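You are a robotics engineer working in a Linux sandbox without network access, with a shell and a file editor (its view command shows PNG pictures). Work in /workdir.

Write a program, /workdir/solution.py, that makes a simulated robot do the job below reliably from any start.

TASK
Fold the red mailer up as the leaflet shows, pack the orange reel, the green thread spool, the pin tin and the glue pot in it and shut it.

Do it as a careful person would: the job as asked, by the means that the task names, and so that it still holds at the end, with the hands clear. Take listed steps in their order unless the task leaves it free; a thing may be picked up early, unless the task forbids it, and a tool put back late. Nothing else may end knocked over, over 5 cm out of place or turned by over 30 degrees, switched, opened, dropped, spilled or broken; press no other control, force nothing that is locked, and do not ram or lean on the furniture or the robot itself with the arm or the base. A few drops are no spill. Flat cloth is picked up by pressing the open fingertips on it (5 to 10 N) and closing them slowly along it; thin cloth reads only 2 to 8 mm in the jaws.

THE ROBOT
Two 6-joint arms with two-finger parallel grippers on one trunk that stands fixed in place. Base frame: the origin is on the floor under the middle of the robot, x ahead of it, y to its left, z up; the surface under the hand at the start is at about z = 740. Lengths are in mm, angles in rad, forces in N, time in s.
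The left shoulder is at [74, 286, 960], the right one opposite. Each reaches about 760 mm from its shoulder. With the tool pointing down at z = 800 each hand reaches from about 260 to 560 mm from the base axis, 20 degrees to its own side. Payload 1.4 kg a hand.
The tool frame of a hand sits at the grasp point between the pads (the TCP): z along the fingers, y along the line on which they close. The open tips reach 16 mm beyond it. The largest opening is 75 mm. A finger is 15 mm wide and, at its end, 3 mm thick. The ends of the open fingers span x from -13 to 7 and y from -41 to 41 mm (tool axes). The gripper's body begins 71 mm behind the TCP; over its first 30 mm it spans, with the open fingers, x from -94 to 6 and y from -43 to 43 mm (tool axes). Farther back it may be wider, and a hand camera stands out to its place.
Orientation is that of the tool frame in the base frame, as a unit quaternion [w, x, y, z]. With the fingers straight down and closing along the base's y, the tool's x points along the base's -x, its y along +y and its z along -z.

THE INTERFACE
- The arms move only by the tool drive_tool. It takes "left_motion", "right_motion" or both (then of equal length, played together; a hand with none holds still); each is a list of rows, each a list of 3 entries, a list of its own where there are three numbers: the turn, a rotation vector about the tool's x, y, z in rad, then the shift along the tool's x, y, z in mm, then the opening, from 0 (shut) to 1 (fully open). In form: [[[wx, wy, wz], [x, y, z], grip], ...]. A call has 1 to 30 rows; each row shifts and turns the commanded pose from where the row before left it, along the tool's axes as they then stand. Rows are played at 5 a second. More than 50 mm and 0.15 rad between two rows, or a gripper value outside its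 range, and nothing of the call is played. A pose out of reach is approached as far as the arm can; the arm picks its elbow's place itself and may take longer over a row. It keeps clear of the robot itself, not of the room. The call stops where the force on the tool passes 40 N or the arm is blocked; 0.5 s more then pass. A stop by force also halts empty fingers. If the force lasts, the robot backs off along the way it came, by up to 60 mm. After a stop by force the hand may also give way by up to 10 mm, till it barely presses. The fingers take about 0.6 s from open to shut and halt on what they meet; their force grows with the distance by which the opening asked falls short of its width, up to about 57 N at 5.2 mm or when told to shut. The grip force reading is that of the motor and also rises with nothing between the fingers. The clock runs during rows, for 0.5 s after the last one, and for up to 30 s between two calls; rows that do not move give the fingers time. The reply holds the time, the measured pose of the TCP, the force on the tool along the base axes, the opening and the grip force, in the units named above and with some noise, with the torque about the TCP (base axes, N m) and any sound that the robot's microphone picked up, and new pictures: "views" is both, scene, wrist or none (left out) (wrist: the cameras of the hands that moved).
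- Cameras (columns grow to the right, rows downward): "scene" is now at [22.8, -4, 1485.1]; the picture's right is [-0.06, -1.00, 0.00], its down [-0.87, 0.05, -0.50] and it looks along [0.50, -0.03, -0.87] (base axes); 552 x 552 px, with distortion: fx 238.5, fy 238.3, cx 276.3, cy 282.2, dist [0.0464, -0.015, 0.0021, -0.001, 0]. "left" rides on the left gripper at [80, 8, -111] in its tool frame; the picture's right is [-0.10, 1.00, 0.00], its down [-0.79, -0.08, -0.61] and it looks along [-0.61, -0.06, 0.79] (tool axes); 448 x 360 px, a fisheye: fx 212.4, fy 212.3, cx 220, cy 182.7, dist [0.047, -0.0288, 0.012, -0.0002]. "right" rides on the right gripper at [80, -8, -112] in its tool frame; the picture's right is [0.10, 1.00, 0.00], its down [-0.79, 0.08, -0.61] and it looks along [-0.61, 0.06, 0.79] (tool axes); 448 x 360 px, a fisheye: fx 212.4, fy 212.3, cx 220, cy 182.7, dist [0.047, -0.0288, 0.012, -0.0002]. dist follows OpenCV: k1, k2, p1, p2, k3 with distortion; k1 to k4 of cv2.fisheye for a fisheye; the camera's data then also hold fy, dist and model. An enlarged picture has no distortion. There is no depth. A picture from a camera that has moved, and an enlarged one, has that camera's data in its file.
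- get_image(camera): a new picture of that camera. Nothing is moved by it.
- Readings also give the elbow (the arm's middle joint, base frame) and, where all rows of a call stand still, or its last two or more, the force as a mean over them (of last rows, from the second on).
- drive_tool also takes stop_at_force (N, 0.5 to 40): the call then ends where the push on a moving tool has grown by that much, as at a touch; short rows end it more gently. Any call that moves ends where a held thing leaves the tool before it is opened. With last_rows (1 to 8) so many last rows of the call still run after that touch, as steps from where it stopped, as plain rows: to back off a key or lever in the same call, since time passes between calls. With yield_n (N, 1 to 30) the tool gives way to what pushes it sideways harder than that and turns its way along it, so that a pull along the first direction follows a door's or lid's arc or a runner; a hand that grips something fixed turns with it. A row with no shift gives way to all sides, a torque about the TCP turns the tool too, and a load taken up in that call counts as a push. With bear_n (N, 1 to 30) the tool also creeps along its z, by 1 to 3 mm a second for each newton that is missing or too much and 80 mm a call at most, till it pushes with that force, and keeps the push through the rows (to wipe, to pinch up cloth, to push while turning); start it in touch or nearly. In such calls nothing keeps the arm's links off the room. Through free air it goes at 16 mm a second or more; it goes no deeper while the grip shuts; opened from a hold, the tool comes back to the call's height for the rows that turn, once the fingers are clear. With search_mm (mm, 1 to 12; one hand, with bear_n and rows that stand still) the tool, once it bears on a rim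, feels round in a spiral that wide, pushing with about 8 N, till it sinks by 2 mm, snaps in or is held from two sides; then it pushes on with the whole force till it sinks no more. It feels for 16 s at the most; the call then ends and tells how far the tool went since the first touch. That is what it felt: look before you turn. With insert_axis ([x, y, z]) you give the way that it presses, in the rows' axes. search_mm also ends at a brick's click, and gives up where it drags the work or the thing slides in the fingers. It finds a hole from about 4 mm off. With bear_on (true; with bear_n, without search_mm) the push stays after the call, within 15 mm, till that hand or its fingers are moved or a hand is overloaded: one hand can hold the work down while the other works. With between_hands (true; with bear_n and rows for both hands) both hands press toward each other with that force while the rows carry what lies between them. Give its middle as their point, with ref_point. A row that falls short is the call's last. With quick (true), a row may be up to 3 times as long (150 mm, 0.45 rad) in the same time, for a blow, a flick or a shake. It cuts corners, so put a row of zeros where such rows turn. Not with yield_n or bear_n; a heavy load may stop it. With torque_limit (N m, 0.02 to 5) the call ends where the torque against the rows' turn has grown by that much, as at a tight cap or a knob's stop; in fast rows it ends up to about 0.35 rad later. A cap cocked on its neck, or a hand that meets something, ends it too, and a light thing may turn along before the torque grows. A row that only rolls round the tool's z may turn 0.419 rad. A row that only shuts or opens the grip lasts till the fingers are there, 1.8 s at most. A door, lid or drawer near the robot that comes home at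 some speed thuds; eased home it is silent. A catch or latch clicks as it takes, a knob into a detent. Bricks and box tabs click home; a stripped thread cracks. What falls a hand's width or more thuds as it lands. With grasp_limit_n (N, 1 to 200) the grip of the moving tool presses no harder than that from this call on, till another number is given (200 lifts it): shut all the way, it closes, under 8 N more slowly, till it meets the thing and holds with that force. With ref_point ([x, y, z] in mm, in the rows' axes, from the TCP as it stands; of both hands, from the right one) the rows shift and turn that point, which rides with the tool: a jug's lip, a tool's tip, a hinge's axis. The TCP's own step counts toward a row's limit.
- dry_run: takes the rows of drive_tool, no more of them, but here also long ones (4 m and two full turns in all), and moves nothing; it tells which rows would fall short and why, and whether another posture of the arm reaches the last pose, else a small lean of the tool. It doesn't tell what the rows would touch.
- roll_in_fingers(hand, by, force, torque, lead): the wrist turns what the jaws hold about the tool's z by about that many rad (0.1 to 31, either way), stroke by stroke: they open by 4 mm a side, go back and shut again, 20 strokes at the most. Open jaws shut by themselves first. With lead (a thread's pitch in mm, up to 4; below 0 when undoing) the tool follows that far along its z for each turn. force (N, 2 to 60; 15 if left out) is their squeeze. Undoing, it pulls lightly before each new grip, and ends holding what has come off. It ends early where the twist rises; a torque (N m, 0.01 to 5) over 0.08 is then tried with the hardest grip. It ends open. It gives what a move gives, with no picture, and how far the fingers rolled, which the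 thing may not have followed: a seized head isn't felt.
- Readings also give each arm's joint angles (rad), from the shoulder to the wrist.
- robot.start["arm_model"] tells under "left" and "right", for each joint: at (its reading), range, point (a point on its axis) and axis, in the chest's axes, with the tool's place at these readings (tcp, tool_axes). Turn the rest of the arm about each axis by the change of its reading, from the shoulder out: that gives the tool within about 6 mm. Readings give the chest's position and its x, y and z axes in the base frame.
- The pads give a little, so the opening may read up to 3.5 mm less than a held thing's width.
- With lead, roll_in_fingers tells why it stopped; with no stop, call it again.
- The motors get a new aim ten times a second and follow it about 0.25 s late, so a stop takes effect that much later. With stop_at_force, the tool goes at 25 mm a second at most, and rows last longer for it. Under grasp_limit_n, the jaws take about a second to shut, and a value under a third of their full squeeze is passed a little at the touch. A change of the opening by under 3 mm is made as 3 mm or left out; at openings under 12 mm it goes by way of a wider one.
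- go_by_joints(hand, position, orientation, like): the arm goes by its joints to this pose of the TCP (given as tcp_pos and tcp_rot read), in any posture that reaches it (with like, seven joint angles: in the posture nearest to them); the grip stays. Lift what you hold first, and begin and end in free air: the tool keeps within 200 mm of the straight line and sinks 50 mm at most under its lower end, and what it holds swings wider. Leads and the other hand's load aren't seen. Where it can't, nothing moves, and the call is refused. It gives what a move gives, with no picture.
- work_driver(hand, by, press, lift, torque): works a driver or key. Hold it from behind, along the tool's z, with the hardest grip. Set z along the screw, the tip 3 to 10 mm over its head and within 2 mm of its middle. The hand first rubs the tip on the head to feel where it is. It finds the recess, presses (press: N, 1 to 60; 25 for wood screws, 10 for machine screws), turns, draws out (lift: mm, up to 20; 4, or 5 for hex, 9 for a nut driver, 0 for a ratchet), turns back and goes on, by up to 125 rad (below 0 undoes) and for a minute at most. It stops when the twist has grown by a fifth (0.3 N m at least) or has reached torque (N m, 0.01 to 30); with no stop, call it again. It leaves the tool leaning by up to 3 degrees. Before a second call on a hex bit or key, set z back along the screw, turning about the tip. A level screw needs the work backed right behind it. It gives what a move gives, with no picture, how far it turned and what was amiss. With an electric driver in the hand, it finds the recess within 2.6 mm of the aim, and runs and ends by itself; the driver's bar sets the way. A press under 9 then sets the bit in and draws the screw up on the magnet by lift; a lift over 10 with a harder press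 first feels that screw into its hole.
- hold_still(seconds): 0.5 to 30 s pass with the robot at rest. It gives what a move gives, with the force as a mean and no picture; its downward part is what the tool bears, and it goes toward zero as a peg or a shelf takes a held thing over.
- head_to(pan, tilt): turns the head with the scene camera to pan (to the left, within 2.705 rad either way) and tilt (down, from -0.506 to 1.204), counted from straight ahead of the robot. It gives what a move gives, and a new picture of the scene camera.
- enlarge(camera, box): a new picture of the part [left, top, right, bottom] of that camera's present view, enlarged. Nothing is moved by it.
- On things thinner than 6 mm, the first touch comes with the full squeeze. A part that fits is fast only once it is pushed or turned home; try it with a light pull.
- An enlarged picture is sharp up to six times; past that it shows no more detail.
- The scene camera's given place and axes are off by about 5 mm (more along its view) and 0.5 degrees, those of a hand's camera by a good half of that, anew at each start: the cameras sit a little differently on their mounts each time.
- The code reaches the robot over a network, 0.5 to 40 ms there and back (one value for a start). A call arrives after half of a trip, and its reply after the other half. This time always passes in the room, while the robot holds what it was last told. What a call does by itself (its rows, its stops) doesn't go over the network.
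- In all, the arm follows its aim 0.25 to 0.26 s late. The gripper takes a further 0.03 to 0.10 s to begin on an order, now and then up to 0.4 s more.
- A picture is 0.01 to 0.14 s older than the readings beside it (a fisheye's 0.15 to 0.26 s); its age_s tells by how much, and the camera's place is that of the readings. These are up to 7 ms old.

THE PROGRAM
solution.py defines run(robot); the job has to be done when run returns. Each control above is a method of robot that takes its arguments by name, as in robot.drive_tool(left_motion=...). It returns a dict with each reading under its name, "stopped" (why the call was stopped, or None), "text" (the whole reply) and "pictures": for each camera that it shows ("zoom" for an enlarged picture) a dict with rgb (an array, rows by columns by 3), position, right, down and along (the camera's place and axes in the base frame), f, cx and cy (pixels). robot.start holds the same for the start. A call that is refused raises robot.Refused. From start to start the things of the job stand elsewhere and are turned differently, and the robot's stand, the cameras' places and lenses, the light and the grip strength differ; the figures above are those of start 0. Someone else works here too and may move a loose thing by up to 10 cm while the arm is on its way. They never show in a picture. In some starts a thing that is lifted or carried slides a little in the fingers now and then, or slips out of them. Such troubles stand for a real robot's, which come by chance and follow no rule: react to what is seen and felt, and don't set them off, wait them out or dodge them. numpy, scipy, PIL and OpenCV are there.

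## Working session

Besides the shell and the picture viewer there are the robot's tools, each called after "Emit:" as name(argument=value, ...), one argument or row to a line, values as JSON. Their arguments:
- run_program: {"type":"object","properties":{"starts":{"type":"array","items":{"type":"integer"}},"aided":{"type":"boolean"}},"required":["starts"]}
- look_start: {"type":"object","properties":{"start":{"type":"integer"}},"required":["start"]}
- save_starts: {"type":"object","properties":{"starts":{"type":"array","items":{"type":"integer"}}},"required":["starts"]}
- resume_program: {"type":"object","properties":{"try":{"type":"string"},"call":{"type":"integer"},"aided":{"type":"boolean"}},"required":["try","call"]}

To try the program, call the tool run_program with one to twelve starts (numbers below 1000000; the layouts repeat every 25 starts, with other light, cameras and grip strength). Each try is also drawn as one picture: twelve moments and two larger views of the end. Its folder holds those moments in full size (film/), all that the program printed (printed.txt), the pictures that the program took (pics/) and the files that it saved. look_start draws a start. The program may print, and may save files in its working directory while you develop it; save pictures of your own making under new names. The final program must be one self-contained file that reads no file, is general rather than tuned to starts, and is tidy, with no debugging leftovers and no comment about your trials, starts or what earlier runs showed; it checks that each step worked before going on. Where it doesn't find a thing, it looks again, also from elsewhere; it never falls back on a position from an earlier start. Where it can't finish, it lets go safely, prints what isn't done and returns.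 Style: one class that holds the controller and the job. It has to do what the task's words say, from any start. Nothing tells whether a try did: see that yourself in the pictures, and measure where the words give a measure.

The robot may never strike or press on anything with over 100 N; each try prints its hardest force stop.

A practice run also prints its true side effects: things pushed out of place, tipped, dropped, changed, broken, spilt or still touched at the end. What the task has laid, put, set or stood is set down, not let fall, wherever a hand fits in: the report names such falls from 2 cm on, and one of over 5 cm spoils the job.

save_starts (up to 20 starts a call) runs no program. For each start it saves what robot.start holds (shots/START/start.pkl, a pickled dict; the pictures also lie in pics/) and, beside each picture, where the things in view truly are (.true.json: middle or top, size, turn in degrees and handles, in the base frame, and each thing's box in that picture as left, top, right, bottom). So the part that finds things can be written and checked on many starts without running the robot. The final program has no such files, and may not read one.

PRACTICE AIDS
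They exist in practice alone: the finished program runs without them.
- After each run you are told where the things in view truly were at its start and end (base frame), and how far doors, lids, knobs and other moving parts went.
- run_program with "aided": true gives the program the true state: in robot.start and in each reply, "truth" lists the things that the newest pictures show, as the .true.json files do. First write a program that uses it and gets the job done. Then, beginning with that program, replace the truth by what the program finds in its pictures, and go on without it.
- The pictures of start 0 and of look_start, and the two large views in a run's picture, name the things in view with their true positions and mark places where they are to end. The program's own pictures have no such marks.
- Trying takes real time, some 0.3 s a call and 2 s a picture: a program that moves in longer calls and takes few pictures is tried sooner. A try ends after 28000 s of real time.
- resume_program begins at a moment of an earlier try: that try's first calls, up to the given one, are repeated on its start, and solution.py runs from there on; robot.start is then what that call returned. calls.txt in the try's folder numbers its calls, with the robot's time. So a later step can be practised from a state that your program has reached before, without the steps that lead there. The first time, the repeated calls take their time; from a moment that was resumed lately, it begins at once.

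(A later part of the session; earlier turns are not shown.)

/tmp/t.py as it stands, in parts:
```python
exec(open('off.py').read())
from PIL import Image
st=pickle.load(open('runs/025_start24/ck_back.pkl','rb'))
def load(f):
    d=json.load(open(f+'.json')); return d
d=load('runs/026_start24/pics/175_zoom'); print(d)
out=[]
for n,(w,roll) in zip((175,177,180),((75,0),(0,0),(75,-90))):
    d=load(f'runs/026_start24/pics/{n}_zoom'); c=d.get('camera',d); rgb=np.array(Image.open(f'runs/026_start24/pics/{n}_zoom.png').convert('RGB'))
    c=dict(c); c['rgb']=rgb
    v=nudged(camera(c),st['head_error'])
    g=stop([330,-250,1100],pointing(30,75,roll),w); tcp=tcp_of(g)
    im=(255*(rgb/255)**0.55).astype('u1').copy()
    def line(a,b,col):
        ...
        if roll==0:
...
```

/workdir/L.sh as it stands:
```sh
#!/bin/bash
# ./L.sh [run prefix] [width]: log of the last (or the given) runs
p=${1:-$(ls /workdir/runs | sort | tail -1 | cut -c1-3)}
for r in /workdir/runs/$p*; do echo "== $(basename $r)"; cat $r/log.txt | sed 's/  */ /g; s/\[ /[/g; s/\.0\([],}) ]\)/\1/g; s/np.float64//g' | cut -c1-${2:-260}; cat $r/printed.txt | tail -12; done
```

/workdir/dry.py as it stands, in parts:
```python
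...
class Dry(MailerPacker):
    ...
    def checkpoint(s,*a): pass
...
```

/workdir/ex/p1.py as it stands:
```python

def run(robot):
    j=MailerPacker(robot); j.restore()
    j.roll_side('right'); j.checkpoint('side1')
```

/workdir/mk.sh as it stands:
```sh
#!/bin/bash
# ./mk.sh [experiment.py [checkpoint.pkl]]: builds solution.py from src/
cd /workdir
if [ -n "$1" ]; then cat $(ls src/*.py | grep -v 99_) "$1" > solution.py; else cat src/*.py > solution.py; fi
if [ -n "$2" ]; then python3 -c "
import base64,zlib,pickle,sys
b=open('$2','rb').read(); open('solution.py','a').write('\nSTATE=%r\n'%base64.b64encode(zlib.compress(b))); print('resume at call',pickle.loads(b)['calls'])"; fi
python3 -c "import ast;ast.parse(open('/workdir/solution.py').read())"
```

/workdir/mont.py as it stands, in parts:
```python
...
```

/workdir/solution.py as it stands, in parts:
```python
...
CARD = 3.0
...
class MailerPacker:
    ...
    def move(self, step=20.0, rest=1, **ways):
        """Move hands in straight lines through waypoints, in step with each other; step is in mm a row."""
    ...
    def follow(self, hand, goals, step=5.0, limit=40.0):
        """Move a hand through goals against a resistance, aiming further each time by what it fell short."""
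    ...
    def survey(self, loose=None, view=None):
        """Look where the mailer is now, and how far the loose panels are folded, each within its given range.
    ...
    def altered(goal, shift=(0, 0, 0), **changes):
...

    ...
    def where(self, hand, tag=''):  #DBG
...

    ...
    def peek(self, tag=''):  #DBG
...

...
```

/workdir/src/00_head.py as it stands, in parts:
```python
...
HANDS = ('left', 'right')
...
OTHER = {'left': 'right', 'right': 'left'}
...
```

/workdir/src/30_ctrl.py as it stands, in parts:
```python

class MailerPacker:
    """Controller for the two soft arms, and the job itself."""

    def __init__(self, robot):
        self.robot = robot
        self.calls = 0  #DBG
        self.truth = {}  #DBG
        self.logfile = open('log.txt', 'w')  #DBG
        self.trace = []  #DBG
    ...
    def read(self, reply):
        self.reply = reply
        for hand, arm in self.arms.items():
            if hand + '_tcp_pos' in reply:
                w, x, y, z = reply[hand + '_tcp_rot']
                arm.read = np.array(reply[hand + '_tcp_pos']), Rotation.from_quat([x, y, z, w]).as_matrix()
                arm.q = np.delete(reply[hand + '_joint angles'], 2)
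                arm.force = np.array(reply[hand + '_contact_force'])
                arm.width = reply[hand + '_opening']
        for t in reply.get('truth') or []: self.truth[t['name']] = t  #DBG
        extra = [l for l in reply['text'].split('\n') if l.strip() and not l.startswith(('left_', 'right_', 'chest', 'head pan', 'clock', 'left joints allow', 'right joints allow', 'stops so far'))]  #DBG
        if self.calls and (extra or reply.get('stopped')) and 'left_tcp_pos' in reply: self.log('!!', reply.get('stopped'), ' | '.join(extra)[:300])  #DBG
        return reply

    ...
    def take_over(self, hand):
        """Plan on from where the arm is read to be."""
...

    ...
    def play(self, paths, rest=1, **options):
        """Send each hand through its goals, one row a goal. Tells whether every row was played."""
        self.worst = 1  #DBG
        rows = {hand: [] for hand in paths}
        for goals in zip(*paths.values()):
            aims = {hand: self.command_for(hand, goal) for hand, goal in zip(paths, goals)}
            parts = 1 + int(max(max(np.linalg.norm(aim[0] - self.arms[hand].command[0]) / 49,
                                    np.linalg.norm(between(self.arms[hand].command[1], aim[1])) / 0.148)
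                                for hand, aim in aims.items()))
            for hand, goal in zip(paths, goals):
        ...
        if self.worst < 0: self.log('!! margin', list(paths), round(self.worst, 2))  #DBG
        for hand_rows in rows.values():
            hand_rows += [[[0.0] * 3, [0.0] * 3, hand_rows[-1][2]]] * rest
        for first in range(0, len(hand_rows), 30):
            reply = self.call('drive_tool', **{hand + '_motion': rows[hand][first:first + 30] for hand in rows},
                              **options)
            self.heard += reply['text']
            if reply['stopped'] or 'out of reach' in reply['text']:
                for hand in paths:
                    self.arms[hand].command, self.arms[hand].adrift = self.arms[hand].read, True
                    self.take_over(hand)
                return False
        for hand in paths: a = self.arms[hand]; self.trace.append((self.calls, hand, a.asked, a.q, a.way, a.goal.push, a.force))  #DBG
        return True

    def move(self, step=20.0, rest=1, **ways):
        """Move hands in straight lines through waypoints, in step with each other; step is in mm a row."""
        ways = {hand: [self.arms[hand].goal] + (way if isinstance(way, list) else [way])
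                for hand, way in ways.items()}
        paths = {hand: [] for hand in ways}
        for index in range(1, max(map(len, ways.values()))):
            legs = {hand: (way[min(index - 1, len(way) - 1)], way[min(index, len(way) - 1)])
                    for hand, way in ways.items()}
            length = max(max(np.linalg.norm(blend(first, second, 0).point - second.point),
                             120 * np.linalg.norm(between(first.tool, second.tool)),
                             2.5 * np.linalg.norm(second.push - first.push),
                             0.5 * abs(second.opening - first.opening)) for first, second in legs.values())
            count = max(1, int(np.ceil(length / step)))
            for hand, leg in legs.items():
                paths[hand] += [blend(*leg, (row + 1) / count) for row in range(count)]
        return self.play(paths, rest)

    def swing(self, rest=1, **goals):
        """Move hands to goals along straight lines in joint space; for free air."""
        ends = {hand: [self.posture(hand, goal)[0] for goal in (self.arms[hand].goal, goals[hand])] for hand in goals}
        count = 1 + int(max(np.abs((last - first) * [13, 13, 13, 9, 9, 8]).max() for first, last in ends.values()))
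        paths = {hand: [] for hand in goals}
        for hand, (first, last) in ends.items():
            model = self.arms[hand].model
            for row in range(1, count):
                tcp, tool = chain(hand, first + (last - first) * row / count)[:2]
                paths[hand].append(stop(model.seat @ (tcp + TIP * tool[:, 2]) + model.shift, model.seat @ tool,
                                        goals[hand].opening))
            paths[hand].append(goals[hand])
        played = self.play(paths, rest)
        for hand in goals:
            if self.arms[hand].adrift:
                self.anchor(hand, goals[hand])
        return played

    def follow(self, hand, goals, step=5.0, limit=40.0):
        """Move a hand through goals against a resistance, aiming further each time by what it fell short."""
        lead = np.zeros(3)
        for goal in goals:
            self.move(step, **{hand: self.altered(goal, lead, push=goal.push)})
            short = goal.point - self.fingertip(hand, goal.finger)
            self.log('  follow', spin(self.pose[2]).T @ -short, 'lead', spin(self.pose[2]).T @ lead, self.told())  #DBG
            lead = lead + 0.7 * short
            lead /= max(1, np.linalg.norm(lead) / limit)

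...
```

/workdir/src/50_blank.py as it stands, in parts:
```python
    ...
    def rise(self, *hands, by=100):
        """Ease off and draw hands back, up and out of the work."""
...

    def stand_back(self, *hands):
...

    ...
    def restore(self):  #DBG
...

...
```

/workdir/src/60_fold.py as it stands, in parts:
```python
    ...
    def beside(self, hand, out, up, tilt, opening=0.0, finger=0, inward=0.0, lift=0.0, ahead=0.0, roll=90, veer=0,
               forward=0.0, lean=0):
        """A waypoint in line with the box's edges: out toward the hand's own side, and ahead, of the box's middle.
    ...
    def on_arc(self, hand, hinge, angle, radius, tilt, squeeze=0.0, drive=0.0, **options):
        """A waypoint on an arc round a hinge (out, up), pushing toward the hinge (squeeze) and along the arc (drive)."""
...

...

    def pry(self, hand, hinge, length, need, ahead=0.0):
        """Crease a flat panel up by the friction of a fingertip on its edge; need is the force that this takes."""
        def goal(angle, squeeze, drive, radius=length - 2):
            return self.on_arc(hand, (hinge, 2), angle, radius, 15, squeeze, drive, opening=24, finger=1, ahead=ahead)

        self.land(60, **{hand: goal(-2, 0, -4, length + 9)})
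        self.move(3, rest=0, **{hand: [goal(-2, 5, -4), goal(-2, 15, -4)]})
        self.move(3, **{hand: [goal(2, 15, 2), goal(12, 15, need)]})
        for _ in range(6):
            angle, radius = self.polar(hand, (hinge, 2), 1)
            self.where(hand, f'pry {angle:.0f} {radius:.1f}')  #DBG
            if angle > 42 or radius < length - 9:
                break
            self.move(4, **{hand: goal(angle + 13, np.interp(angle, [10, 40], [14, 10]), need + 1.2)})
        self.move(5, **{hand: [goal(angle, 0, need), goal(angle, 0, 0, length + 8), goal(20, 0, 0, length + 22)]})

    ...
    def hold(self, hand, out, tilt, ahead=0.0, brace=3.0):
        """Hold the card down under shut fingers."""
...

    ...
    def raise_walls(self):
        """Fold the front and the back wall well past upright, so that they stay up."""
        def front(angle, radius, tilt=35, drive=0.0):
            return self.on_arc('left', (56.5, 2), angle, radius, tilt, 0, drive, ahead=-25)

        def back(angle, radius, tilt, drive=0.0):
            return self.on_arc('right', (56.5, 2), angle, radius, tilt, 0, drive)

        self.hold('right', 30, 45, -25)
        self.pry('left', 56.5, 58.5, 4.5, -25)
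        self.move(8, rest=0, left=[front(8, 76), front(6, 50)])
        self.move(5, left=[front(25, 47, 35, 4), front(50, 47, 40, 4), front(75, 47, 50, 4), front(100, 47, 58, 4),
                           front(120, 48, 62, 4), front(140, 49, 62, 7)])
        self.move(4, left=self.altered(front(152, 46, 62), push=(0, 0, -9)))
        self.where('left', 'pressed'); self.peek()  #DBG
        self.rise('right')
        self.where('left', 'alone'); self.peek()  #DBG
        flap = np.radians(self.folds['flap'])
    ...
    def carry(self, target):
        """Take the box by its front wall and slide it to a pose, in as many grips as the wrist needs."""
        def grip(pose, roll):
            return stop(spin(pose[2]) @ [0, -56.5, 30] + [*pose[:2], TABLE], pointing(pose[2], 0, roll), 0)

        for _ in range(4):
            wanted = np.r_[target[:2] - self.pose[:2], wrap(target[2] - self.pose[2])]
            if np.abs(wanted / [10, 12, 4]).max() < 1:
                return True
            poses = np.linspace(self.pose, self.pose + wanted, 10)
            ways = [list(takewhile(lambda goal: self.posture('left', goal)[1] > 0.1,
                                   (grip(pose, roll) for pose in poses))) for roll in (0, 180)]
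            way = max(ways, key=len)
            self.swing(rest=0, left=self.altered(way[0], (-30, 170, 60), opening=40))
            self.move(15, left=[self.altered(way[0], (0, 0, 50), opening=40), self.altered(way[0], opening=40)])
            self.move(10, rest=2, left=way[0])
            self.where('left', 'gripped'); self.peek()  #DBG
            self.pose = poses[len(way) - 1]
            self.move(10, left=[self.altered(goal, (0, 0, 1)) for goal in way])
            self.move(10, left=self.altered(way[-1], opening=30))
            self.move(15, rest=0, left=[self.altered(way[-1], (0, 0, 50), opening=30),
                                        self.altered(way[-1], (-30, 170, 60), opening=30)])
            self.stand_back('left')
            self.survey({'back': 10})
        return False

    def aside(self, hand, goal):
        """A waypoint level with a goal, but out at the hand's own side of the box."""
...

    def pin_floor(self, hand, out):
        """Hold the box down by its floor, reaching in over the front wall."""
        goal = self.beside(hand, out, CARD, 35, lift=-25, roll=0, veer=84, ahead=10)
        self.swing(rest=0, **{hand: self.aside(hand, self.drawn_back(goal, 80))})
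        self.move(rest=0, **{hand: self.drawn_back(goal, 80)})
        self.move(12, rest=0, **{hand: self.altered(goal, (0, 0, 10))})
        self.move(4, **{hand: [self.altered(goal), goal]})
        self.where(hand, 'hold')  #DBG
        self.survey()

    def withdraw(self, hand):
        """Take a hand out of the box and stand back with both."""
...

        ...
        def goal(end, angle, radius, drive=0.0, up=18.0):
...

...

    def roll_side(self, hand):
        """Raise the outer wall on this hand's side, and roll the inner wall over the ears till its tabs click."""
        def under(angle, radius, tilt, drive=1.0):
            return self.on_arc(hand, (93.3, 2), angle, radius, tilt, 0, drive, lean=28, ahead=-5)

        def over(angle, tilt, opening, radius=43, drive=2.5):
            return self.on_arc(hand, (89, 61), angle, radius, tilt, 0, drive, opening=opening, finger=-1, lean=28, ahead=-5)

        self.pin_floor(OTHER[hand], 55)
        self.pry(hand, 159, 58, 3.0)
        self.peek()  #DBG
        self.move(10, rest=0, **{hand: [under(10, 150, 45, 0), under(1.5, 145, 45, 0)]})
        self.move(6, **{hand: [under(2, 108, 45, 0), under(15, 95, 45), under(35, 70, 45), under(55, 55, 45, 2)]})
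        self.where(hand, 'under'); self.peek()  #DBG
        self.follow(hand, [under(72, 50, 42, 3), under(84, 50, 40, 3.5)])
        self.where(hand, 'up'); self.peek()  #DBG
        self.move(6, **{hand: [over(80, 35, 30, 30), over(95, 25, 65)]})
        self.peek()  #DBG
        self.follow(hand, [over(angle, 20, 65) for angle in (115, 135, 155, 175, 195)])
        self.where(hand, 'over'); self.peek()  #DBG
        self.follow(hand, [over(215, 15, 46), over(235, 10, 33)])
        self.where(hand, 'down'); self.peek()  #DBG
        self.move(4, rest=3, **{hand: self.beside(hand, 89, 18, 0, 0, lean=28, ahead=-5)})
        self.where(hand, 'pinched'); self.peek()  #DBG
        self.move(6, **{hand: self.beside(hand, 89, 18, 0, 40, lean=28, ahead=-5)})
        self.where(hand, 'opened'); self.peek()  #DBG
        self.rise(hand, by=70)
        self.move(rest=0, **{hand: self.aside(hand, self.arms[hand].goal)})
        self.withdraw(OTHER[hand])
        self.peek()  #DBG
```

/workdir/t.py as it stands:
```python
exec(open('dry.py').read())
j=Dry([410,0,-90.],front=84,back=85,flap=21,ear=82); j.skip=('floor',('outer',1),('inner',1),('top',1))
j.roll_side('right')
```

```bash
cd /workdir && ./L.sh ; python3 mont.py last '*_zoom' 3 500 '-9:'
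```

```text
== 031_start24
#237 !! None 3.12 times; it has an f, cx and cy of its own
#241 hold l [-60.2 2.4 2.1] e [-5.2 -7.6 -0.9] F [1.1 -1.4 25.3] w 0 dq [7 -129 -66 -160 81 3]
#242 survey [409.1 0.1 -89.9] {} 171 0.93 | true [409, 1] -90 t0 lefre=81 lebe=73 frw=82 bw=74 rfre=82
#247 !! stopped in row 4 (left hand): the force on the tool passed its limit at 40 N (the readings are from after the stop); the commanded pose is now the measured one stopped in row 4 (left hand): the force on the tool passed its limit at 40 N (the readings a
#247 pry -1 46.5 r [194. -1.1 4.9] e [0. 0. 0.] F [-0.8 -0.3 0.6] w 24.0
#249 | true [410, 14] -91 t0 lefre=81 lebe=73 frw=82 bw=74
#251 under r [120.1 -8.2 51.2] e [-4.7 -3.2 4.1] F [1.2 4.1 -3.6] w 0.0
#252 | true [411, 15] -91 t0 lefre=81 rfre=81 lebe=73 frw=82 rbe=77 bw=74
#253 follow [-10.7 2.7 9.9] lead [0. 0. 0.] | true [411, 15] -91 t0 rfre=81 lefre=81 lebe=73 rbe=77 frw=82 bw=74
#254 follow [-5.2 -0.4 3.7] lead [7.5 -1.9 -7. ] | true [411, 15] -91 t0 rfre=81 lefre=81 rbe=77 lebe=73 frw=82 bw=74
#254 up r [93.3 -5.4 55.5] e [-12.7 1.5 10.7] F [1.4 -0.5 -4. ] w 0 dq [-8 26 15 -23 -15 9]
#255 | true [411, 15] -91 t0 rfre=81 lefre=81 rbe=77 lebe=73 frw=82 bw=74
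#257 | true [411, 15] -91 t0 lefre=81 lebe=73 frw=82 rfre=81 bw=74 rbe=77
#258 follow [-8. -3.2 2.9] lead [0. 0. 0.] | true [411, 15] -91 t0 lefre=81 lebe=73 rfre=81 frw=82 bw=74 rbe=77
#259 follow [3.7 -3.5 -3.4] lead [5.6 2.2 -2. ] | true [411, 15] -91 t0 lefre=81 rfre=81 lebe=73 frw=82 rbe=77 bw=74
#260 follow [5.4 -2. -6. ] lead [3. 4.7 0.4] | true [411, 15] -91 t0 rfre=81 lefre=81 lebe=73 rbe=77 frw=82 bw=74
#261 follow [6.7 -2.8 -7.1] lead [-0.8 6.1 4.6] | true [411, 15] -91 t0 rfre=81 lefre=81 rbe=77 lebe=73 frw=82 bw=74
#262 follow [7.6 -1.7 -3.7] lead [-5.5 8.1 9.6] | true [411, 15] -91 t0 rfre=81 lefre=81 rbe=77 lebe=73 frw=82 bw=74
#262 over r [55.1 -6.7 46.2] e [13.1 -9.8 -13.2] F [3.8 -4.7 2.8] w 65.3 dq [-9 -24 24 20 -14 -20]
#263 | true [411, 15] -91 t0 rfre=81 lefre=81 rbe=77 lebe=73 frw=82 bw=74
#264 follow [16. -6.5 -12.1] lead [0. 0. 0.] | true [411, 15] -91 t0 rfre=81 lefre=81 rbe=77 lebe=73 frw=82 bw=74
#265 follow [8.8 -1.3 -2.9] lead [-11.2 4.6 8.5] | true [411, 15] -91 t0 rfre=75 rbe=77 lefre=81 lebe=73 frw=83 bw=74
#265 down r [73.1 -6.3 22.9] e [19.9 -5.9 -11.3] F [4.2 -4.3 1.8] w 33.3 dq [-12 -20 22 -32 -16 -1]
#266 | true [411, 15] -91 t0 rfre=75 rbe=77 lefre=81 lebe=73 frw=83 bw=74
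#267 pinched r [87.8 0.4 21.9] e [-1.2 5.4 3.9] F [3.7 -4.9 3. ] w 1.9
#268 | true [406, 6] -87 t0 rfre=86 rbe=77 lebe=73 lefre=81 bw=74 frw=82
#269 opened r [91.1 -2.2 18.3] e [2.1 2.8 0.3] F [3.9 -5.5 0.7] w 39.8
#270 | true [406, 6] -87 t0 rfre=82 rbe=77 lebe=73 lefre=81 bw=74 frw=82
#279 | true [406, 6] -87 t0 lefre=81 lebe=73
#279 == checkpoint side1
/workdir/runs/031_start24 9 (1500, 1500)
```

```bash
cd /workdir && python3 - <<'EOF'
s=open('/workdir/src/60_fold.py').read()
s=s.replace("def pry(self, hand, hinge, length, need, ahead=0.0):","def pry(self, hand, hinge, length, need, squeeze=15.0, ahead=0.0):")
s=s.replace("[goal(-2, 5, -4), goal(-2, 15, -4)]","[goal(-2, 5, -4), goal(-2, squeeze, -4)]").replace("[goal(2, 15, 2), goal(12, 15, need)]","[goal(2, squeeze, need / 2), goal(12, squeeze, need)]").replace("np.interp(angle, [10, 40], [14, 10])","squeeze * np.interp(angle, [10, 40], [0.93, 0.67])")
s=s.replace("self.pry('left', 56.5, 58.5, 4.5, -25)","self.pry('left', 56.5, 58.5, 4.5, ahead=-25)").replace("self.pry(hand, 159, 58, 3.0)","self.pry(hand, 159, 58, 3.0, 11)")
s=s.replace("self.pin_floor(OTHER[hand], 55)","self.hold(OTHER[hand], 128, 40)").replace("veer=84","veer=90").replace("        self.withdraw(OTHER[hand])\n","        self.rise(OTHER[hand])\n        self.stand_back()\n")
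open('/workdir/src/60_fold.py','w').write(s)
s=open('/workdir/src/30_ctrl.py').read()
s=s.replace('''                for hand in paths:
                    self.arms[hand].command, self.arms[hand].adrift = self.arms[hand].read, True
                    self.take_over(hand)
                return False
''','''                for hand in HANDS if reply['stopped'] else paths:
                    self.arms[hand].command, self.arms[hand].adrift = self.arms[hand].read, True
                    self.take_over(hand)
                raise Setback(reply['stopped'] or 'a hand fell short of its way')
''').replace("one row a goal. Tells whether every row was played.","one row a goal.").replace("  #DBG\n        return True\n","  #DBG\n").replace("return self.play(paths, rest)","self.play(paths, rest)").replace("played = self.play","self.play").replace("        return played\n","")
s=s.replace("class MailerPacker:",'''class Setback(Exception):
    """A step did not go as planned."""


class MailerPacker:''')
open('/workdir/src/30_ctrl.py','w').write(s)
EOF
python3 t.py; ./mk.sh ex/p1.py runs/030_start24/ck_ears.pkl
```

```text
roll_side 984 move  {r.finger/front ear+: 6}
roll_side 984 move  {r.finger/front ear+: 3}
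roll_side 986 move  {r.finger/front ear+: 0, r.finger/back ear+: 7}
roll_side 988 move  {r.finger/front ear+: 0, r.finger/back ear+: 7}
resume at call 237
```

Emit:
resume_program(
  try="030_start24",
  call=237,
  aided=true,
)

```text
start 24: the program ran to its end; ended at 529 s after 41 calls; force stops 0; side effects: none; picture: runs/032_start24/film.png
truly, at the start (base frame, mm): red mailer middle [441.0, -41.0, 741.0], turned -75.0 degrees; orange reel middle [335.0, 239.0, 748.0], turned -17.0 degrees; red mailer inside top [445.0, -40.0, 743.0], turned -75.0 degrees; green thread spool middle [521.0, 208.0, 753.0], turned -32.0 degrees; pin tin middle [342.0, -353.0, 748.0], turned -68.0 degrees; glue pot middle [505.0, -315.0, 753.0], turned -179.0 degrees; red mailer left inner wall middle [391.0, 140.0, 741.0], turned to 0.0 degrees (shut 90.0, open 0.0); leaflet middle [750.0, 379.0, 873.0], turned -99.0 degrees; red mailer right front ear middle [390.0, -174.0, 741.0], turned to -0.0 degrees (shut 90.0, open 0.0); red mailer left wall top middle [400.0, 109.0, 741.0], turned to 0.0 degrees (shut 90.0, open 0.0); red mailer right inner wall middle [491.0, -223.0, 741.0], turned to 0.0 degrees (shut 90.0, open 0.0)
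truly, at the end (base frame, mm): red mailer middle [407.0, 1.0, 742.0], turned -90.0 degrees; orange reel middle [335.0, 239.0, 748.0], turned -17.0 degrees; red mailer inside top [411.0, 0.0, 743.0], turned -90.0 degrees; green thread spool middle [502.0, 219.0, 753.0], turned -61.0 degrees; pin tin middle [342.0, -353.0, 748.0], turned -68.0 degrees; glue pot middle [502.0, -283.0, 753.0], turned -178.0 degrees; red mailer left inner wall middle [407.0, 189.0, 742.0], turned to -0.0 degrees (shut 90.0, open 0.0); red mailer left wall top middle [407.0, 156.0, 742.0], turned to 1.0 degrees (shut 90.0, open 0.0)
truly, parts that move: red mailer left inner wall turns from 90 (shut) to 0 (open) degrees: 0 at the start, 0 to 0 on the way, -0 at the end; red mailer right front ear turns from 90 (shut) to 0 (open) degrees: -0 at the start, -0 to 159.6 on the way, 54.4 at the end; red mailer left wall top turns from 90 (shut) to 0 (open) degrees: 0 at the start, 0 to 1 on the way, 1 at the end; red mailer right inner wall turns from 90 (shut) to 0 (open) degrees: 0 at the start, 0 to 42.6 on the way, 19.4 at the end; red mailer right wall top turns from 90 (shut) to 0 (open) degrees: 0.1 at the start, -1 to 14.5 on the way, 0.5 at the end; red mailer left lid wing turns from 90 (shut) to 0 (open) degrees: 0.3 at the start, 0.3 to 0.5 on the way, 0.5 at the end; red mailer left outer wall turns from 90 (shut) to 0 (open) degrees: 0.3 at the start, -0.1 to 12.8 on the way, -0 at the end; red mailer left front ear turns from 90 (shut) to 0 (open) degrees: 81.1 at the start, 80.8 to 81.1 on the way, 80.8 at the end
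```

```bash
cd /workdir && ./L.sh | sed 's/ lefre=[0-9]*//; s/ lebe=[0-9]*//; s/true \[//' ; python3 mont.py last '*_zoom' 3 500 '-9:'
```

```text
== 032_start24
#237 !! None 3.12 times; it has an f, cx and cy of its own
#246 pry 16 54.9 r [211.9 -0.2 16.8] e [-1.9 -0.2 3.2] F [12.6 -0.3 -2.3] w 25.0
#247 pry 34 54.7 r [204.3 0.1 32.6] e [-3.8 0.1 3.8] F [10.3 -0.6 -1.1] w 24.6
#248 pry 56 55.7 r [190.4 0.1 48.1] e [-6.8 0.1 5.1] F [7.5 -1.9 1.2] w 24.3
#250 | 408, 1] -90 t0 riw=20 rfre=82 rbe=77
#252 under r [122.9 -5.4 52.4] e [-2. -0.4 5.3] F [3. 0.5 -2.3] w 0.0
#253 | 409, 1] -90 t4 leow=4 row=51 riw=20 rfre=82 rbe=77
#254 follow [-6.8 2.8 6.3] lead [0. 0. 0.] | 409, 3] -90 t11 row=53 leow=11 rfre=82 rbe=77 riw=20
#255 follow [-0.1 2.7 -0.2] lead [4.8 -1.9 -4.4] | 409, 3] -90 t11 row=56 leow=11 rfre=82 rbe=77 riw=20
#255 up r [98.4 -2.3 51.5] e [-4.8 4.6 4.2] F [4.9 -0.4 -4.5] w 0.0
#256 | 409, 3] -90 t11 row=56 leow=11 rfre=82 rbe=77 riw=20
#258 | 407, 3] -90 t13 leow=13 row=90 rfre=90 riw=20 rbe=90
#259 follow [8.4 -2.8 -4.8] lead [0. 0. 0.] | 407, 2] -90 t10 leow=10 row=94 riw=20 rfre=124 rbe=103
#260 follow [19.5 -3.8 -12.6] lead [-5.9 2. 3.3] | 407, 1] -90 t5 leow=5 row=102 riw=20 rfre=148 rbe=140
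#261 follow [25.4 -3.3 -12.9] lead [-19.5 4.6 12.2] | 407, 0] -90 t2 rwt=2 row=108 riw=20 rfre=151 rbe=148
#262 follow [17.7 -4. -9.4] lead [-34.3 6.4 19.5] | 407, 0] -90 t0 rwt=2 row=122 riw=20 rfre=160 rbe=159
#263 follow [9.2 -5.1 1.2] lead [-34.4 6.8 19.2] | 407, 0] -90 t0 row=129 rwt=2 riw=20 rfre=150 rbe=149
#263 over r [56.7 -10.1 51.1] e [43.6 -11.8 -18. ] F [7.3 -4. 12. ] w 64 dq [-17 -50 -6 117 75 -8]
#264 | 407, 0] -90 t0 row=129 rwt=2 riw=20 rfre=150 rbe=149
#265 follow [1.6 -2.1 7.4] lead [0. 0. 0.] | 407, 0] -90 t0 row=137 rwt=2 riw=20 rfre=142 rbe=142
#266 follow [-10.8 1.6 15.6] lead [-1.1 1.5 -5.2] | 407, 0] -90 t0 rwt=2 row=141 riw=20 rfre=105 rbe=96
#266 down r [53.5 -3.4 41.4] e [-9.7 0.1 20.8] F [5.1 -10.4 15. ] w 33.4 dq [9 -80 -7 -17 -83 28]
#267 | 407, 0] -90 t0 rwt=2 row=142 riw=20 rfre=102 rbe=94
#268 pinched r [84.9 0. 23.3] e [-4.1 5. 5.3] F [4.1 -4.3 2.3] w 0.0
#269 | 407, 0] -90 t0 row=125 riw=19 rfre=82 rbe=88
#270 opened r [101.1 -1.3 22.7] e [12.1 3.7 4.7] F [4.7 -3.1 8.2] w 40.2 dq [-6 -27 6 16 43 -1]
#271 | 407, 0] -90 t0 row=134 rfre=81 riw=19 rbe=88
#278 | 407, 1] -90 t0 
#278 == checkpoint side1
/workdir/runs/032_start24 9 (1500, 1500)
```

```bash
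cd /workdir && python3 - <<'EOF'
s=open('/workdir/src/60_fold.py').read()
s=s.replace("def pry(self, hand, hinge, length, need, squeeze=15.0, ahead=0.0):","def pry(self, hand, hinge, length, need, squeeze=15.0, ahead=0.0, let_go=True):")
s=s.replace("        self.move(5, **{hand: [goal(angle, 0, need), goal(angle, 0, 0, length + 8), goal(20, 0, 0, length + 22)]})","        if let_go:\n            self.move(5, **{hand: [goal(angle, 0, need), goal(angle, 0, 0, length + 8), goal(20, 0, 0, length + 22)]})")
s=s.replace("def pin_floor(self, hand, out):","def pin_floor(self, hand, out, veer=90, brace=0.0):").replace("goal = self.beside(hand, out, CARD, 35, lift=-25, roll=0, veer=90, ahead=10)","goal = self.beside(hand, out, CARD, 35, lift=-22, roll=0, veer=veer, ahead=10)")
s=s.replace("        self.where(hand, 'hold')  #DBG\n        self.survey()","        self.move(4, **{hand: self.beside(hand, out, CARD, 35, lift=-22, roll=0, veer=veer, ahead=10, inward=brace)})\n        self.where(hand, 'hold')  #DBG\n        self.survey()")
a=s.index("    def roll_side(self")
s=s[:a]+'''    def roll_side(self, hand):
        """Raise the outer wall on this hand's side, and roll the inner wall over the ears till its tabs click."""
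        def inner(angle, radius, tilt, opening, squeeze):
            return self.on_arc(hand, (157, 3), angle, radius, tilt, squeeze, 3, opening=opening, finger=1)

        def outer(angle, radius, tilt=45, opening=70, squeeze=0.0, drive=0.0, lean=0):
            return self.on_arc(hand, (93.3, 2), angle, radius, tilt, squeeze, drive, opening=opening, finger=1,
                               lean=lean, ahead=-5)

        self.pin_floor(OTHER[hand], 42, 78, 3)
        self.pry(hand, 159, 58, 3.0, 11, let_go=False)
        self.follow(hand, [inner(68, 54, 15, 24, 5), inner(84, 51, 15, 24, 3), inner(100, 48, 20, 24, 2),
                           inner(118, 45, 32, 24, 1), inner(135, 44, 42, 20, 0), inner(150, 42, 45, 0, 0),
                           inner(162, 40, 45, 0, 0)])
        self.where(hand, 'crushed'); self.peek()  #DBG
        self.move(8, **{hand: [self.altered(inner(angle, 46, 45, 0, 0)) for angle in (135, 105, 75)]
                        + [outer(18, 135, opening=0)]})
        self.peek()  #DBG
        self.move(8, **{hand: [outer(8, 115), outer(1, 90)]})
        self.move(3, **{hand: [outer(0, 76, drive=-3), outer(0, 62, squeeze=4, drive=-3),
                               outer(0, 62, squeeze=8, drive=-3)]})
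        self.where(hand, 'corner'); self.peek()  #DBG
        self.follow(hand, [outer(12, 58, squeeze=6, drive=2), outer(25, 52, squeeze=3, drive=2, lean=10)])
        self.where(hand, 'under'); self.peek()  #DBG
        self.follow(hand, [outer(45, 48, drive=3, lean=20), outer(65, 46, drive=3, lean=28),
                           outer(80, 44, drive=3, lean=28), outer(87, 42, drive=3, lean=28)])
        self.where(hand, 'up'); self.peek()  #DBG
        self.follow(hand, [outer(87, 34, 30, 55, drive=2, lean=28), outer(87, 26, 20, 44, drive=1, lean=28)])
        self.where(hand, 'over'); self.peek()  #DBG
        self.follow(hand, [outer(86, 20, 12, 30, lean=28), outer(85, 16, 6, 18, lean=28)])
        self.where(hand, 'down'); self.peek()  #DBG
        self.move(4, rest=3, **{hand: self.beside(hand, 90, 18, 4, 0, lean=28, ahead=-5)})
        self.where(hand, 'pinched'); self.peek()  #DBG
        self.move(6, **{hand: self.beside(hand, 90, 18, 4, 40, lean=28, ahead=-5)})
        self.where(hand, 'opened'); self.peek()  #DBG
        self.rise(hand, by=70)
        self.move(rest=0, **{hand: self.aside(hand, self.arms[hand].goal)})
        self.withdraw(OTHER[hand])
        self.peek()  #DBG
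'''
open('/workdir/src/60_fold.py','w').write(s)
EOF
python3 t.py; ./mk.sh ex/p1.py runs/030_start24/ck_ears.pkl;  grep -n "def roll_side" solution.py
```

```text
pin_floor 934 move  {l.finger/front ear-: 8}
pin_floor 935 move  {l.finger/front ear-: 8}
roll_side 977 move  {r.body/wing+: 6}
roll_side 977 move  {r.body/wing+: 3, r.finger/wing+: 7}
roll_side 977 move  {r.finger/wing+: 7, r.body/wing+: 2}
roll_side 977 move  {r.body/wing+: 5}
roll_side 988 move  {r.finger/wing+: 7}
roll_side 993 move  {r.finger/front ear+: 5}
roll_side 995 move  {r.finger/front ear+: 2}
roll_side 995 move  {r.finger/front ear+: 0, arms: 16, r.finger/back ear+: 7}
roll_side 997 move  {r.finger/front ear+: 0, r.finger/back ear+: 7, arms: 13}
roll_side 999 move  {r.finger/front ear+: 0, r.finger/back ear+: 7, arms: 13}
roll_side 1001 move  {arms: 13}
roll_side 1001 move  {arms: 20}
resume at call 237
966:    def roll_side(self, hand):
```

```bash
cd /workdir && sed -i 's/tilt, squeeze, 3, opening=opening, finger=1)/tilt, squeeze, 3, opening=opening, finger=1,\n                               lean=np.interp(angle, [50, 110], [0, 22]))/' src/60_fold.py && python3 t.py | head -5; ./mk.sh ex/p1.py runs/030_start24/ck_ears.pkl
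```

```text
pin_floor 934 move  {l.finger/front ear-: 8}
pin_floor 935 move  {l.finger/front ear-: 8}
roll_side 989 move  {r.finger/wing+: 7}
roll_side 994 move  {r.finger/front ear+: 5}
roll_side 996 move  {r.finger/front ear+: 2}
resume at call 237
```

Emit:
resume_program(
  try="030_start24",
  call=237,
  aided=true,
)

```text
start 24: the program crashed; ended at 495 s after 19 calls; force stops 1, the hardest at 40 N; side effects: kit box is still touched; kit box right inner is still touched; picture: runs/033_start24/film.png
truly, at the start (base frame, mm): red mailer middle [441.0, -41.0, 741.0], turned -75.0 degrees; orange reel middle [335.0, 239.0, 748.0], turned -17.0 degrees; red mailer inside top [445.0, -40.0, 743.0], turned -75.0 degrees; green thread spool middle [521.0, 208.0, 753.0], turned -32.0 degrees; pin tin middle [342.0, -353.0, 748.0], turned -68.0 degrees; glue pot middle [505.0, -315.0, 753.0], turned -179.0 degrees; red mailer left inner wall middle [391.0, 140.0, 741.0], turned to 0.0 degrees (shut 90.0, open 0.0); leaflet middle [750.0, 379.0, 873.0], turned -99.0 degrees; red mailer right front ear middle [390.0, -174.0, 741.0], turned to -0.0 degrees (shut 90.0, open 0.0); red mailer left wall top middle [400.0, 109.0, 741.0], turned to 0.0 degrees (shut 90.0, open 0.0); red mailer right inner wall middle [491.0, -223.0, 741.0], turned to 0.0 degrees (shut 90.0, open 0.0)
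truly, at the end (base frame, mm): red mailer middle [423.0, 30.0, 742.0], turned -89.0 degrees; orange reel middle [335.0, 239.0, 748.0], turned -17.0 degrees; green thread spool middle [502.0, 219.0, 753.0], turned -61.0 degrees; pin tin middle [342.0, -353.0, 748.0], turned -68.0 degrees; glue pot middle [502.0, -283.0, 753.0], turned -178.0 degrees; red mailer right inner wall middle [426.0, -143.0, 768.0], turned to 63.7 degrees (shut 90.0, open 0.0); red mailer right wall top middle [426.0, -126.0, 742.0], turned to -1.7 degrees (shut 90.0, open 0.0); red mailer front wall middle [363.0, 29.0, 771.0], turned to 82.5 degrees (shut 90.0, open 0.0); red mailer left front ear middle [386.0, 123.0, 773.0], turned to 80.4 degrees (shut 90.0, open 0.0); red mailer back wall middle [488.0, 31.0, 770.0], turned to 74.4 degrees (shut 90.0, open 0.0); red mailer right outer wall middle [425.0, -93.0, 742.0], turned to 0.4 degrees (shut 90.0, open 0.0); red mailer left back ear middle [463.0, 128.0, 775.0], turned to 72.6 degrees (shut 90.0, open 0.0); red mailer left outer wall middle [421.0, 153.0, 742.0], turned to 0.4 degrees (shut 90.0, open 0.0); red mailer right front ear middle [389.0, -65.0, 773.0], turned to 81.1 degrees (shut 90.0, open 0.0); red mailer right back ear middle [466.0, -65.0, 775.0], turned to 76.7 degrees (shut 90.0, open 0.0); red mailer left wall top middle [421.0, 185.0, 742.0], turned to 0.1 degrees (shut 90.0, open 0.0)
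truly, parts that move: red mailer left inner wall turns from 90 (shut) to 0 (open) degrees: 0 at the start, 0 to 0 on the way, -0 at the end; red mailer right front ear turns from 90 (shut) to 0 (open) degrees: -0 at the start, -0 to 81.6 on the way, 81.1 at the end; red mailer left wall top turns from 90 (shut) to 0 (open) degrees: 0 at the start, 0 to 0.2 on the way, 0.1 at the end; red mailer right inner wall turns from 90 (shut) to 0 (open) degrees: 0 at the start, -0.2 to 102.7 on the way, 63.7 at the end; red mailer right wall top turns from 90 (shut) to 0 (open) degrees: 0.1 at the start, -1.7 to 14.3 on the way, -1.7 at the end; red mailer left front ear turns from 90 (shut) to 0 (open) degrees: 81.1 at the start, 80.4 to 81.1 on the way, 80.4 at the end; red mailer left outer wall turns from 90 (shut) to 0 (open) degrees: 0.3 at the start, 0.3 to 0.4 on the way, 0.4 at the end; red mailer left back ear turns from 90 (shut) to 0 (open) degrees: 72.6 at the start, 72.6 to 72.6 on the way, 72.6 at the end
Traceback (most recent call last):
  File "solution.py", line 1009, in run
    j.roll_side('right'); j.checkpoint('side1')
    ~~~~~~~~~~~^^^^^^^^^
  File "solution.py", line 978, in roll_side
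    self.follow(hand, [inner(68, 54, 15, 24, 5), inner(84, 51, 15, 24, 3), inner(100, 48, 20, 24, 2),
    ~~~~~~~~~~~^^^^^^^^^^^^^^^^^^^^^^^^^^^^^^^^^^^^^^^^^^^^^^^^^^^^^^^^^^^^^^^^^^^^^^^^^^^^^^^^^^^^^^
  File "solution.py", line 526, in follow
    self.move(step, **{hand: self.altered(goal, lead, push=goal.push)})
    ~~~~~~~~~^^^^^^^^^^^^^^^^^^^^^^^^^^^^^^^^^^^^^^^^^^^^^^^^^^^^^^^^^^
  File "solution.py", line 503, in move
    self.play(paths, rest)
    ~~~~~~~~~^^^^^^^^^^^^^
  File "solution.py", line 485, in play
    raise Setback(reply['stopped'] or 'a hand fell short of its way')
<run_path>.Setback: stopped in row 5 (left hand): the force on the tool passed its limit at 40 N (the readings are from after the stop); the commanded pose is now the measured one
```

```bash
cd /workdir && ./L.sh | sed 's/ lefre=[0-9]*//; s/ lebe=[0-9]*//; s/true \[//' ; python3 mont.py last '*_zoom' 5 320 '-10:'
```

```text
== 033_start24
#237 !! None 3.12 times; it has an f, cx and cy of its own
#242 hold l [-44.7 0.2 0.7] e [-2.7 -9.8 -2.3] F [-2.6 -4.1 27.8] w 0 dq [1 -130 -63 -139 119 -7]
#243 survey [409.2 0.1 -89.9] {} 171 0.94 | 409, 1] -90 t0 frw=82 bw=74 rfre=82
#248 pry 19 53.8 r [210. -0.8 19.2] e [-3.8 -0.8 5.5] F [12.6 -0.2 -1.8] w 25.0
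#249 pry 38 54.8 r [202.3 -0.5 35.5] e [-4.3 -0.5 4.1] F [10. -0.4 0.6] w 24.6
#250 pry 61 55.5 r [185.8 -0.8 50.6] e [-8.7 -0.8 5.2] F [6.3 -0.6 2.3] w 24.3 dq [-27 3 22 22 86 -28]
#251 follow [-15.3 -1.2 6.5] lead [0. 0. 0.] | 409, 1] -90 t0 riw=79 frw=82 rwt=8 bw=74 rfre=82 rbe=77
#252 follow [-6.2 -0.8 6. ] lead [10.7 0.8 -4.5] | 409, 1] -90 t0 riw=88 frw=82 rwt=6 rfre=82 bw=74 rbe=77
#253 follow [-1.9 -2.7 -0.3] lead [15.1 1.4 -8.8] | 409, 1] -90 t0 riw=102 rfre=82 rwt=6 frw=82 rbe=77 bw=74
#254 follow [15.5 -3.8 -10.8] lead [16.4 3.3 -8.5] | 409, 1] -90 t0 riw=101 rwt=7 rfre=82 frw=82 rbe=77 bw=74
#255 follow [26.1 -3.7 -1.2] lead [5.5 6. -1. ] | 409, 1] -90 t0 riw=103 rfre=82 frw=82 rbe=77 bw=74
#256 !! stopped in row 5 (left hand): the force on the tool passed its limit at 40 N (the readings are from after the stop); the commanded pose is now the measured one stopped in row 5 (left hand): the force on the tool passed its limit at 40 N (the readings a
                       ^^^^^^^^^^^^^^^^^^^^^^^^^^^^^^^^^^^^^^^^^^^^^^^^^^^^^^^^^^^^^^^^^^^^^^^^^^^^^^^
                       inner(162, 40, 45, 0, 0)])
                       ^^^^^^^^^^^^^^^^^^^^^^^^^^
  File "solution.py", line 526, in follow
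    self.move(step, **{hand: self.altered(goal, lead, push=goal.push)})
    ~~~~~~~~~^^^^^^^^^^^^^^^^^^^^^^^^^^^^^^^^^^^^^^^^^^^^^^^^^^^^^^^^^^
  File "solution.py", line 503, in move
    self.play(paths, rest)
    ~~~~~~~~~^^^^^^^^^^^^^
  File "solution.py", line 485, in play
    raise Setback(reply['stopped'] or 'a hand fell short of its way')
<run_path>.Setback: stopped in row 5 (left hand): the force on the tool passed its limit at 40 N (the readings are from after the stop); the commanded pose is now the measured one
/workdir/runs/033_start24 2 (1600, 320)
```

View /workdir/pics/m1.png

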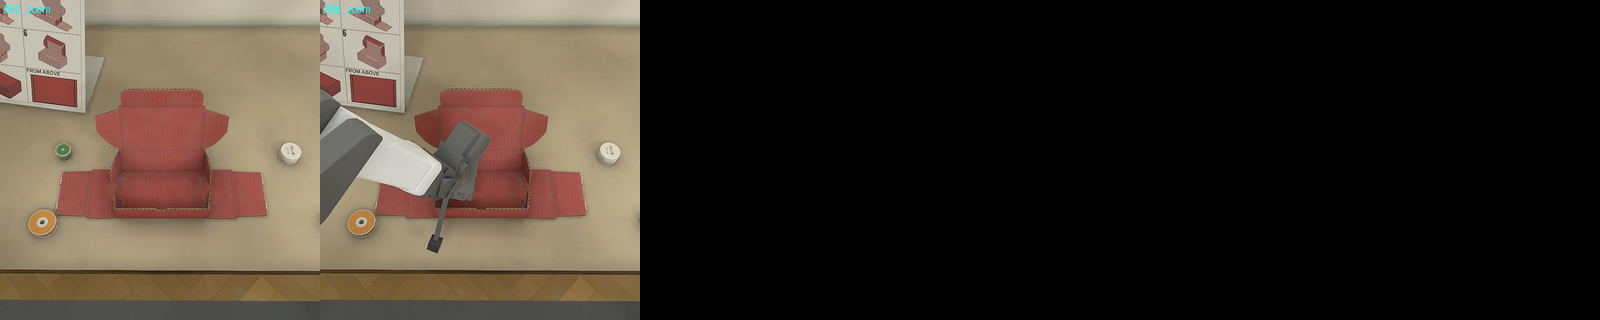

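```bash
cd /workdir && python3 - <<'EOF'
s=open('/workdir/src/60_fold.py').read()
a=s.index("        self.follow(hand, [inner(68"); b=s.index("        self.move(3, **{hand: [outer(0, 76")
s=s[:a]+'''        self.follow(hand, [inner(70, 53, 18, 30, 1), inner(86, 50, 28, 50, 0), inner(102, 48, 38, 66, 0)]
                    + [inner(angle, 46, 45, 70, 0) for angle in (118, 134, 148, 160, 168)])
        self.where(hand, 'crushed'); self.peek()  #DBG
        self.move(8, **{hand: [self.altered(inner(angle, 46, 45, 70, 0)) for angle in (135, 105, 75, 45)]
                        + [outer(3, 90)]})
        self.peek()  #DBG
'''+s[b:]
s=s.replace("tilt, squeeze, 3, opening=opening, finger=1,","tilt, squeeze, 2, opening=opening, finger=1,").replace("self.pry(hand, 159, 58, 3.0, 11,","self.pry(hand, 159, 58, 2.5, 10,")
open('/workdir/src/60_fold.py','w').write(s)
s=open('/workdir/src/30_ctrl.py').read()
s=s.replace("lead = lead + 0.7 * short","lead = lead + 0.5 * short")
open('/workdir/src/30_ctrl.py','w').write(s)
EOF
cat > ex/p1.py <<'EOF'

def run(robot):
    j=MailerPacker(robot); j.restore()
    try:
        j.roll_side('right'); j.checkpoint('side1')
    except Setback as e: j.peek()
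EOF
sed -i "s/self.log('!!', reply.get('stopped'), ' | '.join(extra)\[:300\])/self.log('!!', ' | '.join(extra)[:170])/; s/and 'left_tcp_pos' in reply: self.log/and 'left_tcp_pos' in reply and 'cx and cy' not in reply['text']: self.log/" src/30_ctrl.py
python3 t.py | head -7; ./mk.sh ex/p1.py runs/030_start24/ck_ears.pkl
```

```text
pin_floor 934 move  {l.finger/front ear-: 8}
pin_floor 935 move  {l.finger/front ear-: 8}
roll_side 987 move  {r.finger/wing+: 7}
roll_side 992 move  {r.finger/front ear+: 5}
roll_side 994 move  {r.finger/front ear+: 2}
roll_side 994 move  {r.finger/front ear+: 0, arms: 16, r.finger/back ear+: 7}
roll_side 996 move  {r.finger/front ear+: 0, r.finger/back ear+: 7, arms: 13}
resume at call 237
```

Emit:
resume_program(
  try="030_start24",
  call=237,
  aided=true,
)

```text
start 24: the program ran to its end; ended at 505 s after 26 calls; force stops 1, the hardest at 40 N; side effects: kit box is still touched; kit box right roll is still touched; picture: runs/034_start24/film.png
truly, at the start (base frame, mm): red mailer middle [441.0, -41.0, 741.0], turned -75.0 degrees; orange reel middle [335.0, 239.0, 748.0], turned -17.0 degrees; red mailer inside top [445.0, -40.0, 743.0], turned -75.0 degrees; green thread spool middle [521.0, 208.0, 753.0], turned -32.0 degrees; pin tin middle [342.0, -353.0, 748.0], turned -68.0 degrees; glue pot middle [505.0, -315.0, 753.0], turned -179.0 degrees; red mailer left inner wall middle [391.0, 140.0, 741.0], turned to 0.0 degrees (shut 90.0, open 0.0); leaflet middle [750.0, 379.0, 873.0], turned -99.0 degrees; red mailer right front ear middle [390.0, -174.0, 741.0], turned to -0.0 degrees (shut 90.0, open 0.0); red mailer left wall top middle [400.0, 109.0, 741.0], turned to 0.0 degrees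 (shut 90.0, open 0.0); red mailer right inner wall middle [491.0, -223.0, 741.0], turned to 0.0 degrees (shut 90.0, open 0.0)
truly, at the end (base frame, mm): red mailer middle [409.0, 1.0, 741.0], turned -90.0 degrees; orange reel middle [335.0, 239.0, 748.0], turned -17.0 degrees; red mailer inside top [413.0, 1.0, 743.0], turned -90.0 degrees; green thread spool middle [502.0, 219.0, 753.0], turned -61.0 degrees; pin tin middle [342.0, -353.0, 748.0], turned -68.0 degrees; glue pot middle [502.0, -283.0, 753.0], turned -178.0 degrees; red mailer right inner wall middle [409.0, -156.0, 772.0], turned to 85.4 degrees (shut 90.0, open 0.0); red mailer right wall top middle [409.0, -155.0, 743.0], turned to 7.5 degrees (shut 90.0, open 0.0); red mailer right outer wall middle [409.0, -122.0, 742.0], turned to 0.5 degrees (shut 90.0, open 0.0); red mailer right front ear middle [373.0, -93.0, 773.0], turned to 81.5 degrees (shut 90.0, open 0.0); red mailer left front ear middle [373.0, 95.0, 773.0], turned to 81.0 degrees (shut 90.0, open 0.0); red mailer right back ear middle [450.0, -94.0, 775.0], turned to 77.2 degrees (shut 90.0, open 0.0); red mailer left back ear middle [450.0, 98.0, 775.0], turned to 72.6 degrees (shut 90.0, open 0.0); red mailer front wall middle [349.0, 1.0, 770.0], turned to 82.5 degrees (shut 90.0, open 0.0); red mailer back wall middle [474.0, 1.0, 770.0], turned to 73.5 degrees (shut 90.0, open 0.0); red mailer left outer wall middle [409.0, 124.0, 742.0], turned to 0.3 degrees (shut 90.0, open 0.0)
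truly, parts that move: red mailer left inner wall turns from 90 (shut) to 0 (open) degrees: 0 at the start, 0 to 0 on the way, -0 at the end; red mailer right front ear turns from 90 (shut) to 0 (open) degrees: -0 at the start, -0 to 81.6 on the way, 81.5 at the end; red mailer left wall top turns from 90 (shut) to 0 (open) degrees: 0 at the start, 0 to 0.2 on the way, 0.2 at the end; red mailer right inner wall turns from 90 (shut) to 0 (open) degrees: 0 at the start, -0.1 to 154.6 on the way, 85.4 at the end; red mailer right wall top turns from 90 (shut) to 0 (open) degrees: 0.1 at the start, -0 to 21.8 on the way, 7.5 at the end; red mailer left front ear turns from 90 (shut) to 0 (open) degrees: 81.1 at the start, 81 to 81.1 on the way, 81 at the end; red mailer left outer wall turns from 90 (shut) to 0 (open) degrees: 0.3 at the start, 0.3 to 0.3 on the way, 0.3 at the end; red mailer left back ear turns from 90 (shut) to 0 (open) degrees: 72.6 at the start, 72.6 to 72.6 on the way, 72.6 at the end
```

```bash
cd /workdir && ./L.sh | sed 's/ lefre=[0-9]*//; s/ lebe=[0-9]*//; s/true \[//' ; python3 mont.py last '*_zoom' 5 320 '-10:'
```

```text
== 034_start24
#242 hold l [-44.6 0.3 0.4] e [-2.6 -9.7 -2.6] F [-1. -2.6 25.2] w 0 dq [1 -128 -66 -136 119 -7]
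#243 survey [408.8 0.3 -90. ] {} 171 0.94 | 408, 1] -90 t0 frw=82 bw=74 rfre=82 rbe=77
#248 pry 17 55 r [211.5 -0.4 18.4] e [-2.3 -0.4 4.8] F [11.6 -0.1 -1.4] w 25.0
#249 pry 37 54.7 r [202.9 -0.7 34.7] e [-4.4 -0.7 4.3] F [9.7 0.7 -0.2] w 24.6
#250 pry 55 55.7 r [191.2 -0.9 47.4] e [-4.1 -0.9 2.7] F [7. 0.5 0.9] w 24.3
#251 follow [-6.5 -1.2 6.3] lead [0. 0. 0.] | 409, 1] -90 t0 riw=70 frw=82 rwt=11 bw=74 rfre=82 rbe=77
#252 follow [-6.8 -1.4 6.9] lead [3.2 0.6 -3.1] | 409, 1] -90 t0 riw=89 frw=82 rfre=82 bw=74 rbe=77 rwt=7
#253 follow [3.4 -2.1 -5.9] lead [6.6 1.3 -6.6] | 409, 1] -90 t0 riw=96 rfre=82 rbe=77 frw=82 row=2 rwt=8 bw=74
#254 follow [4.4 -2.9 -4.9] lead [4.9 2.4 -3.6] | 409, 1] -90 t0 riw=112 rfre=82 rbe=77 row=4 rwt=9 frw=82 bw=74
#255 follow [6.1 -3.1 -5.6] lead [2.7 3.8 -1.2] | 409, 1] -90 t0 riw=134 rfre=82 rbe=77 row=3 rwt=9 frw=82 bw=74
#256 follow [3.6 -1. -2.7] lead [-0.3 5.3 1.6] | 409, 1] -90 t0 rfre=82 riw=148 rbe=77 rwt=8 frw=82 bw=74
#257 follow [3.5 -0.7 -2.2] lead [-2.1 5.9 3. ] | 409, 1] -90 t0 rfre=82 rbe=77 riw=155 rwt=14 frw=82 bw=74
#258 follow [0.8 0.8 -0.3] lead [-3.9 6.2 4.1] | 409, 1] -90 t0 rfre=82 rbe=77 riw=154 rwt=22 frw=82 bw=74
#258 crushed r [112.8 0.8 12.3] e [4.7 -5.4 -4.3] F [4.1 -5.5 6.1] w 69.4
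#259 | 409, 1] -90 t0 rfre=82 rbe=77 riw=154 rwt=22 frw=82 bw=74
#261 | 409, 1] -90 t0 riw=85 rwt=8 frw=82 bw=74 rfre=82 rbe=77
#262 !! stopped in row 15 (right hand): the force on the tool passed its limit at 40 N (the readings are from after the stop); the commanded pose is now the measured one
#263 | 409, 1] -90 t0 riw=85 rwt=8 rfre=82 rbe=77 frw=82 bw=74
/workdir/runs/034_start24 5 (1600, 320)
```

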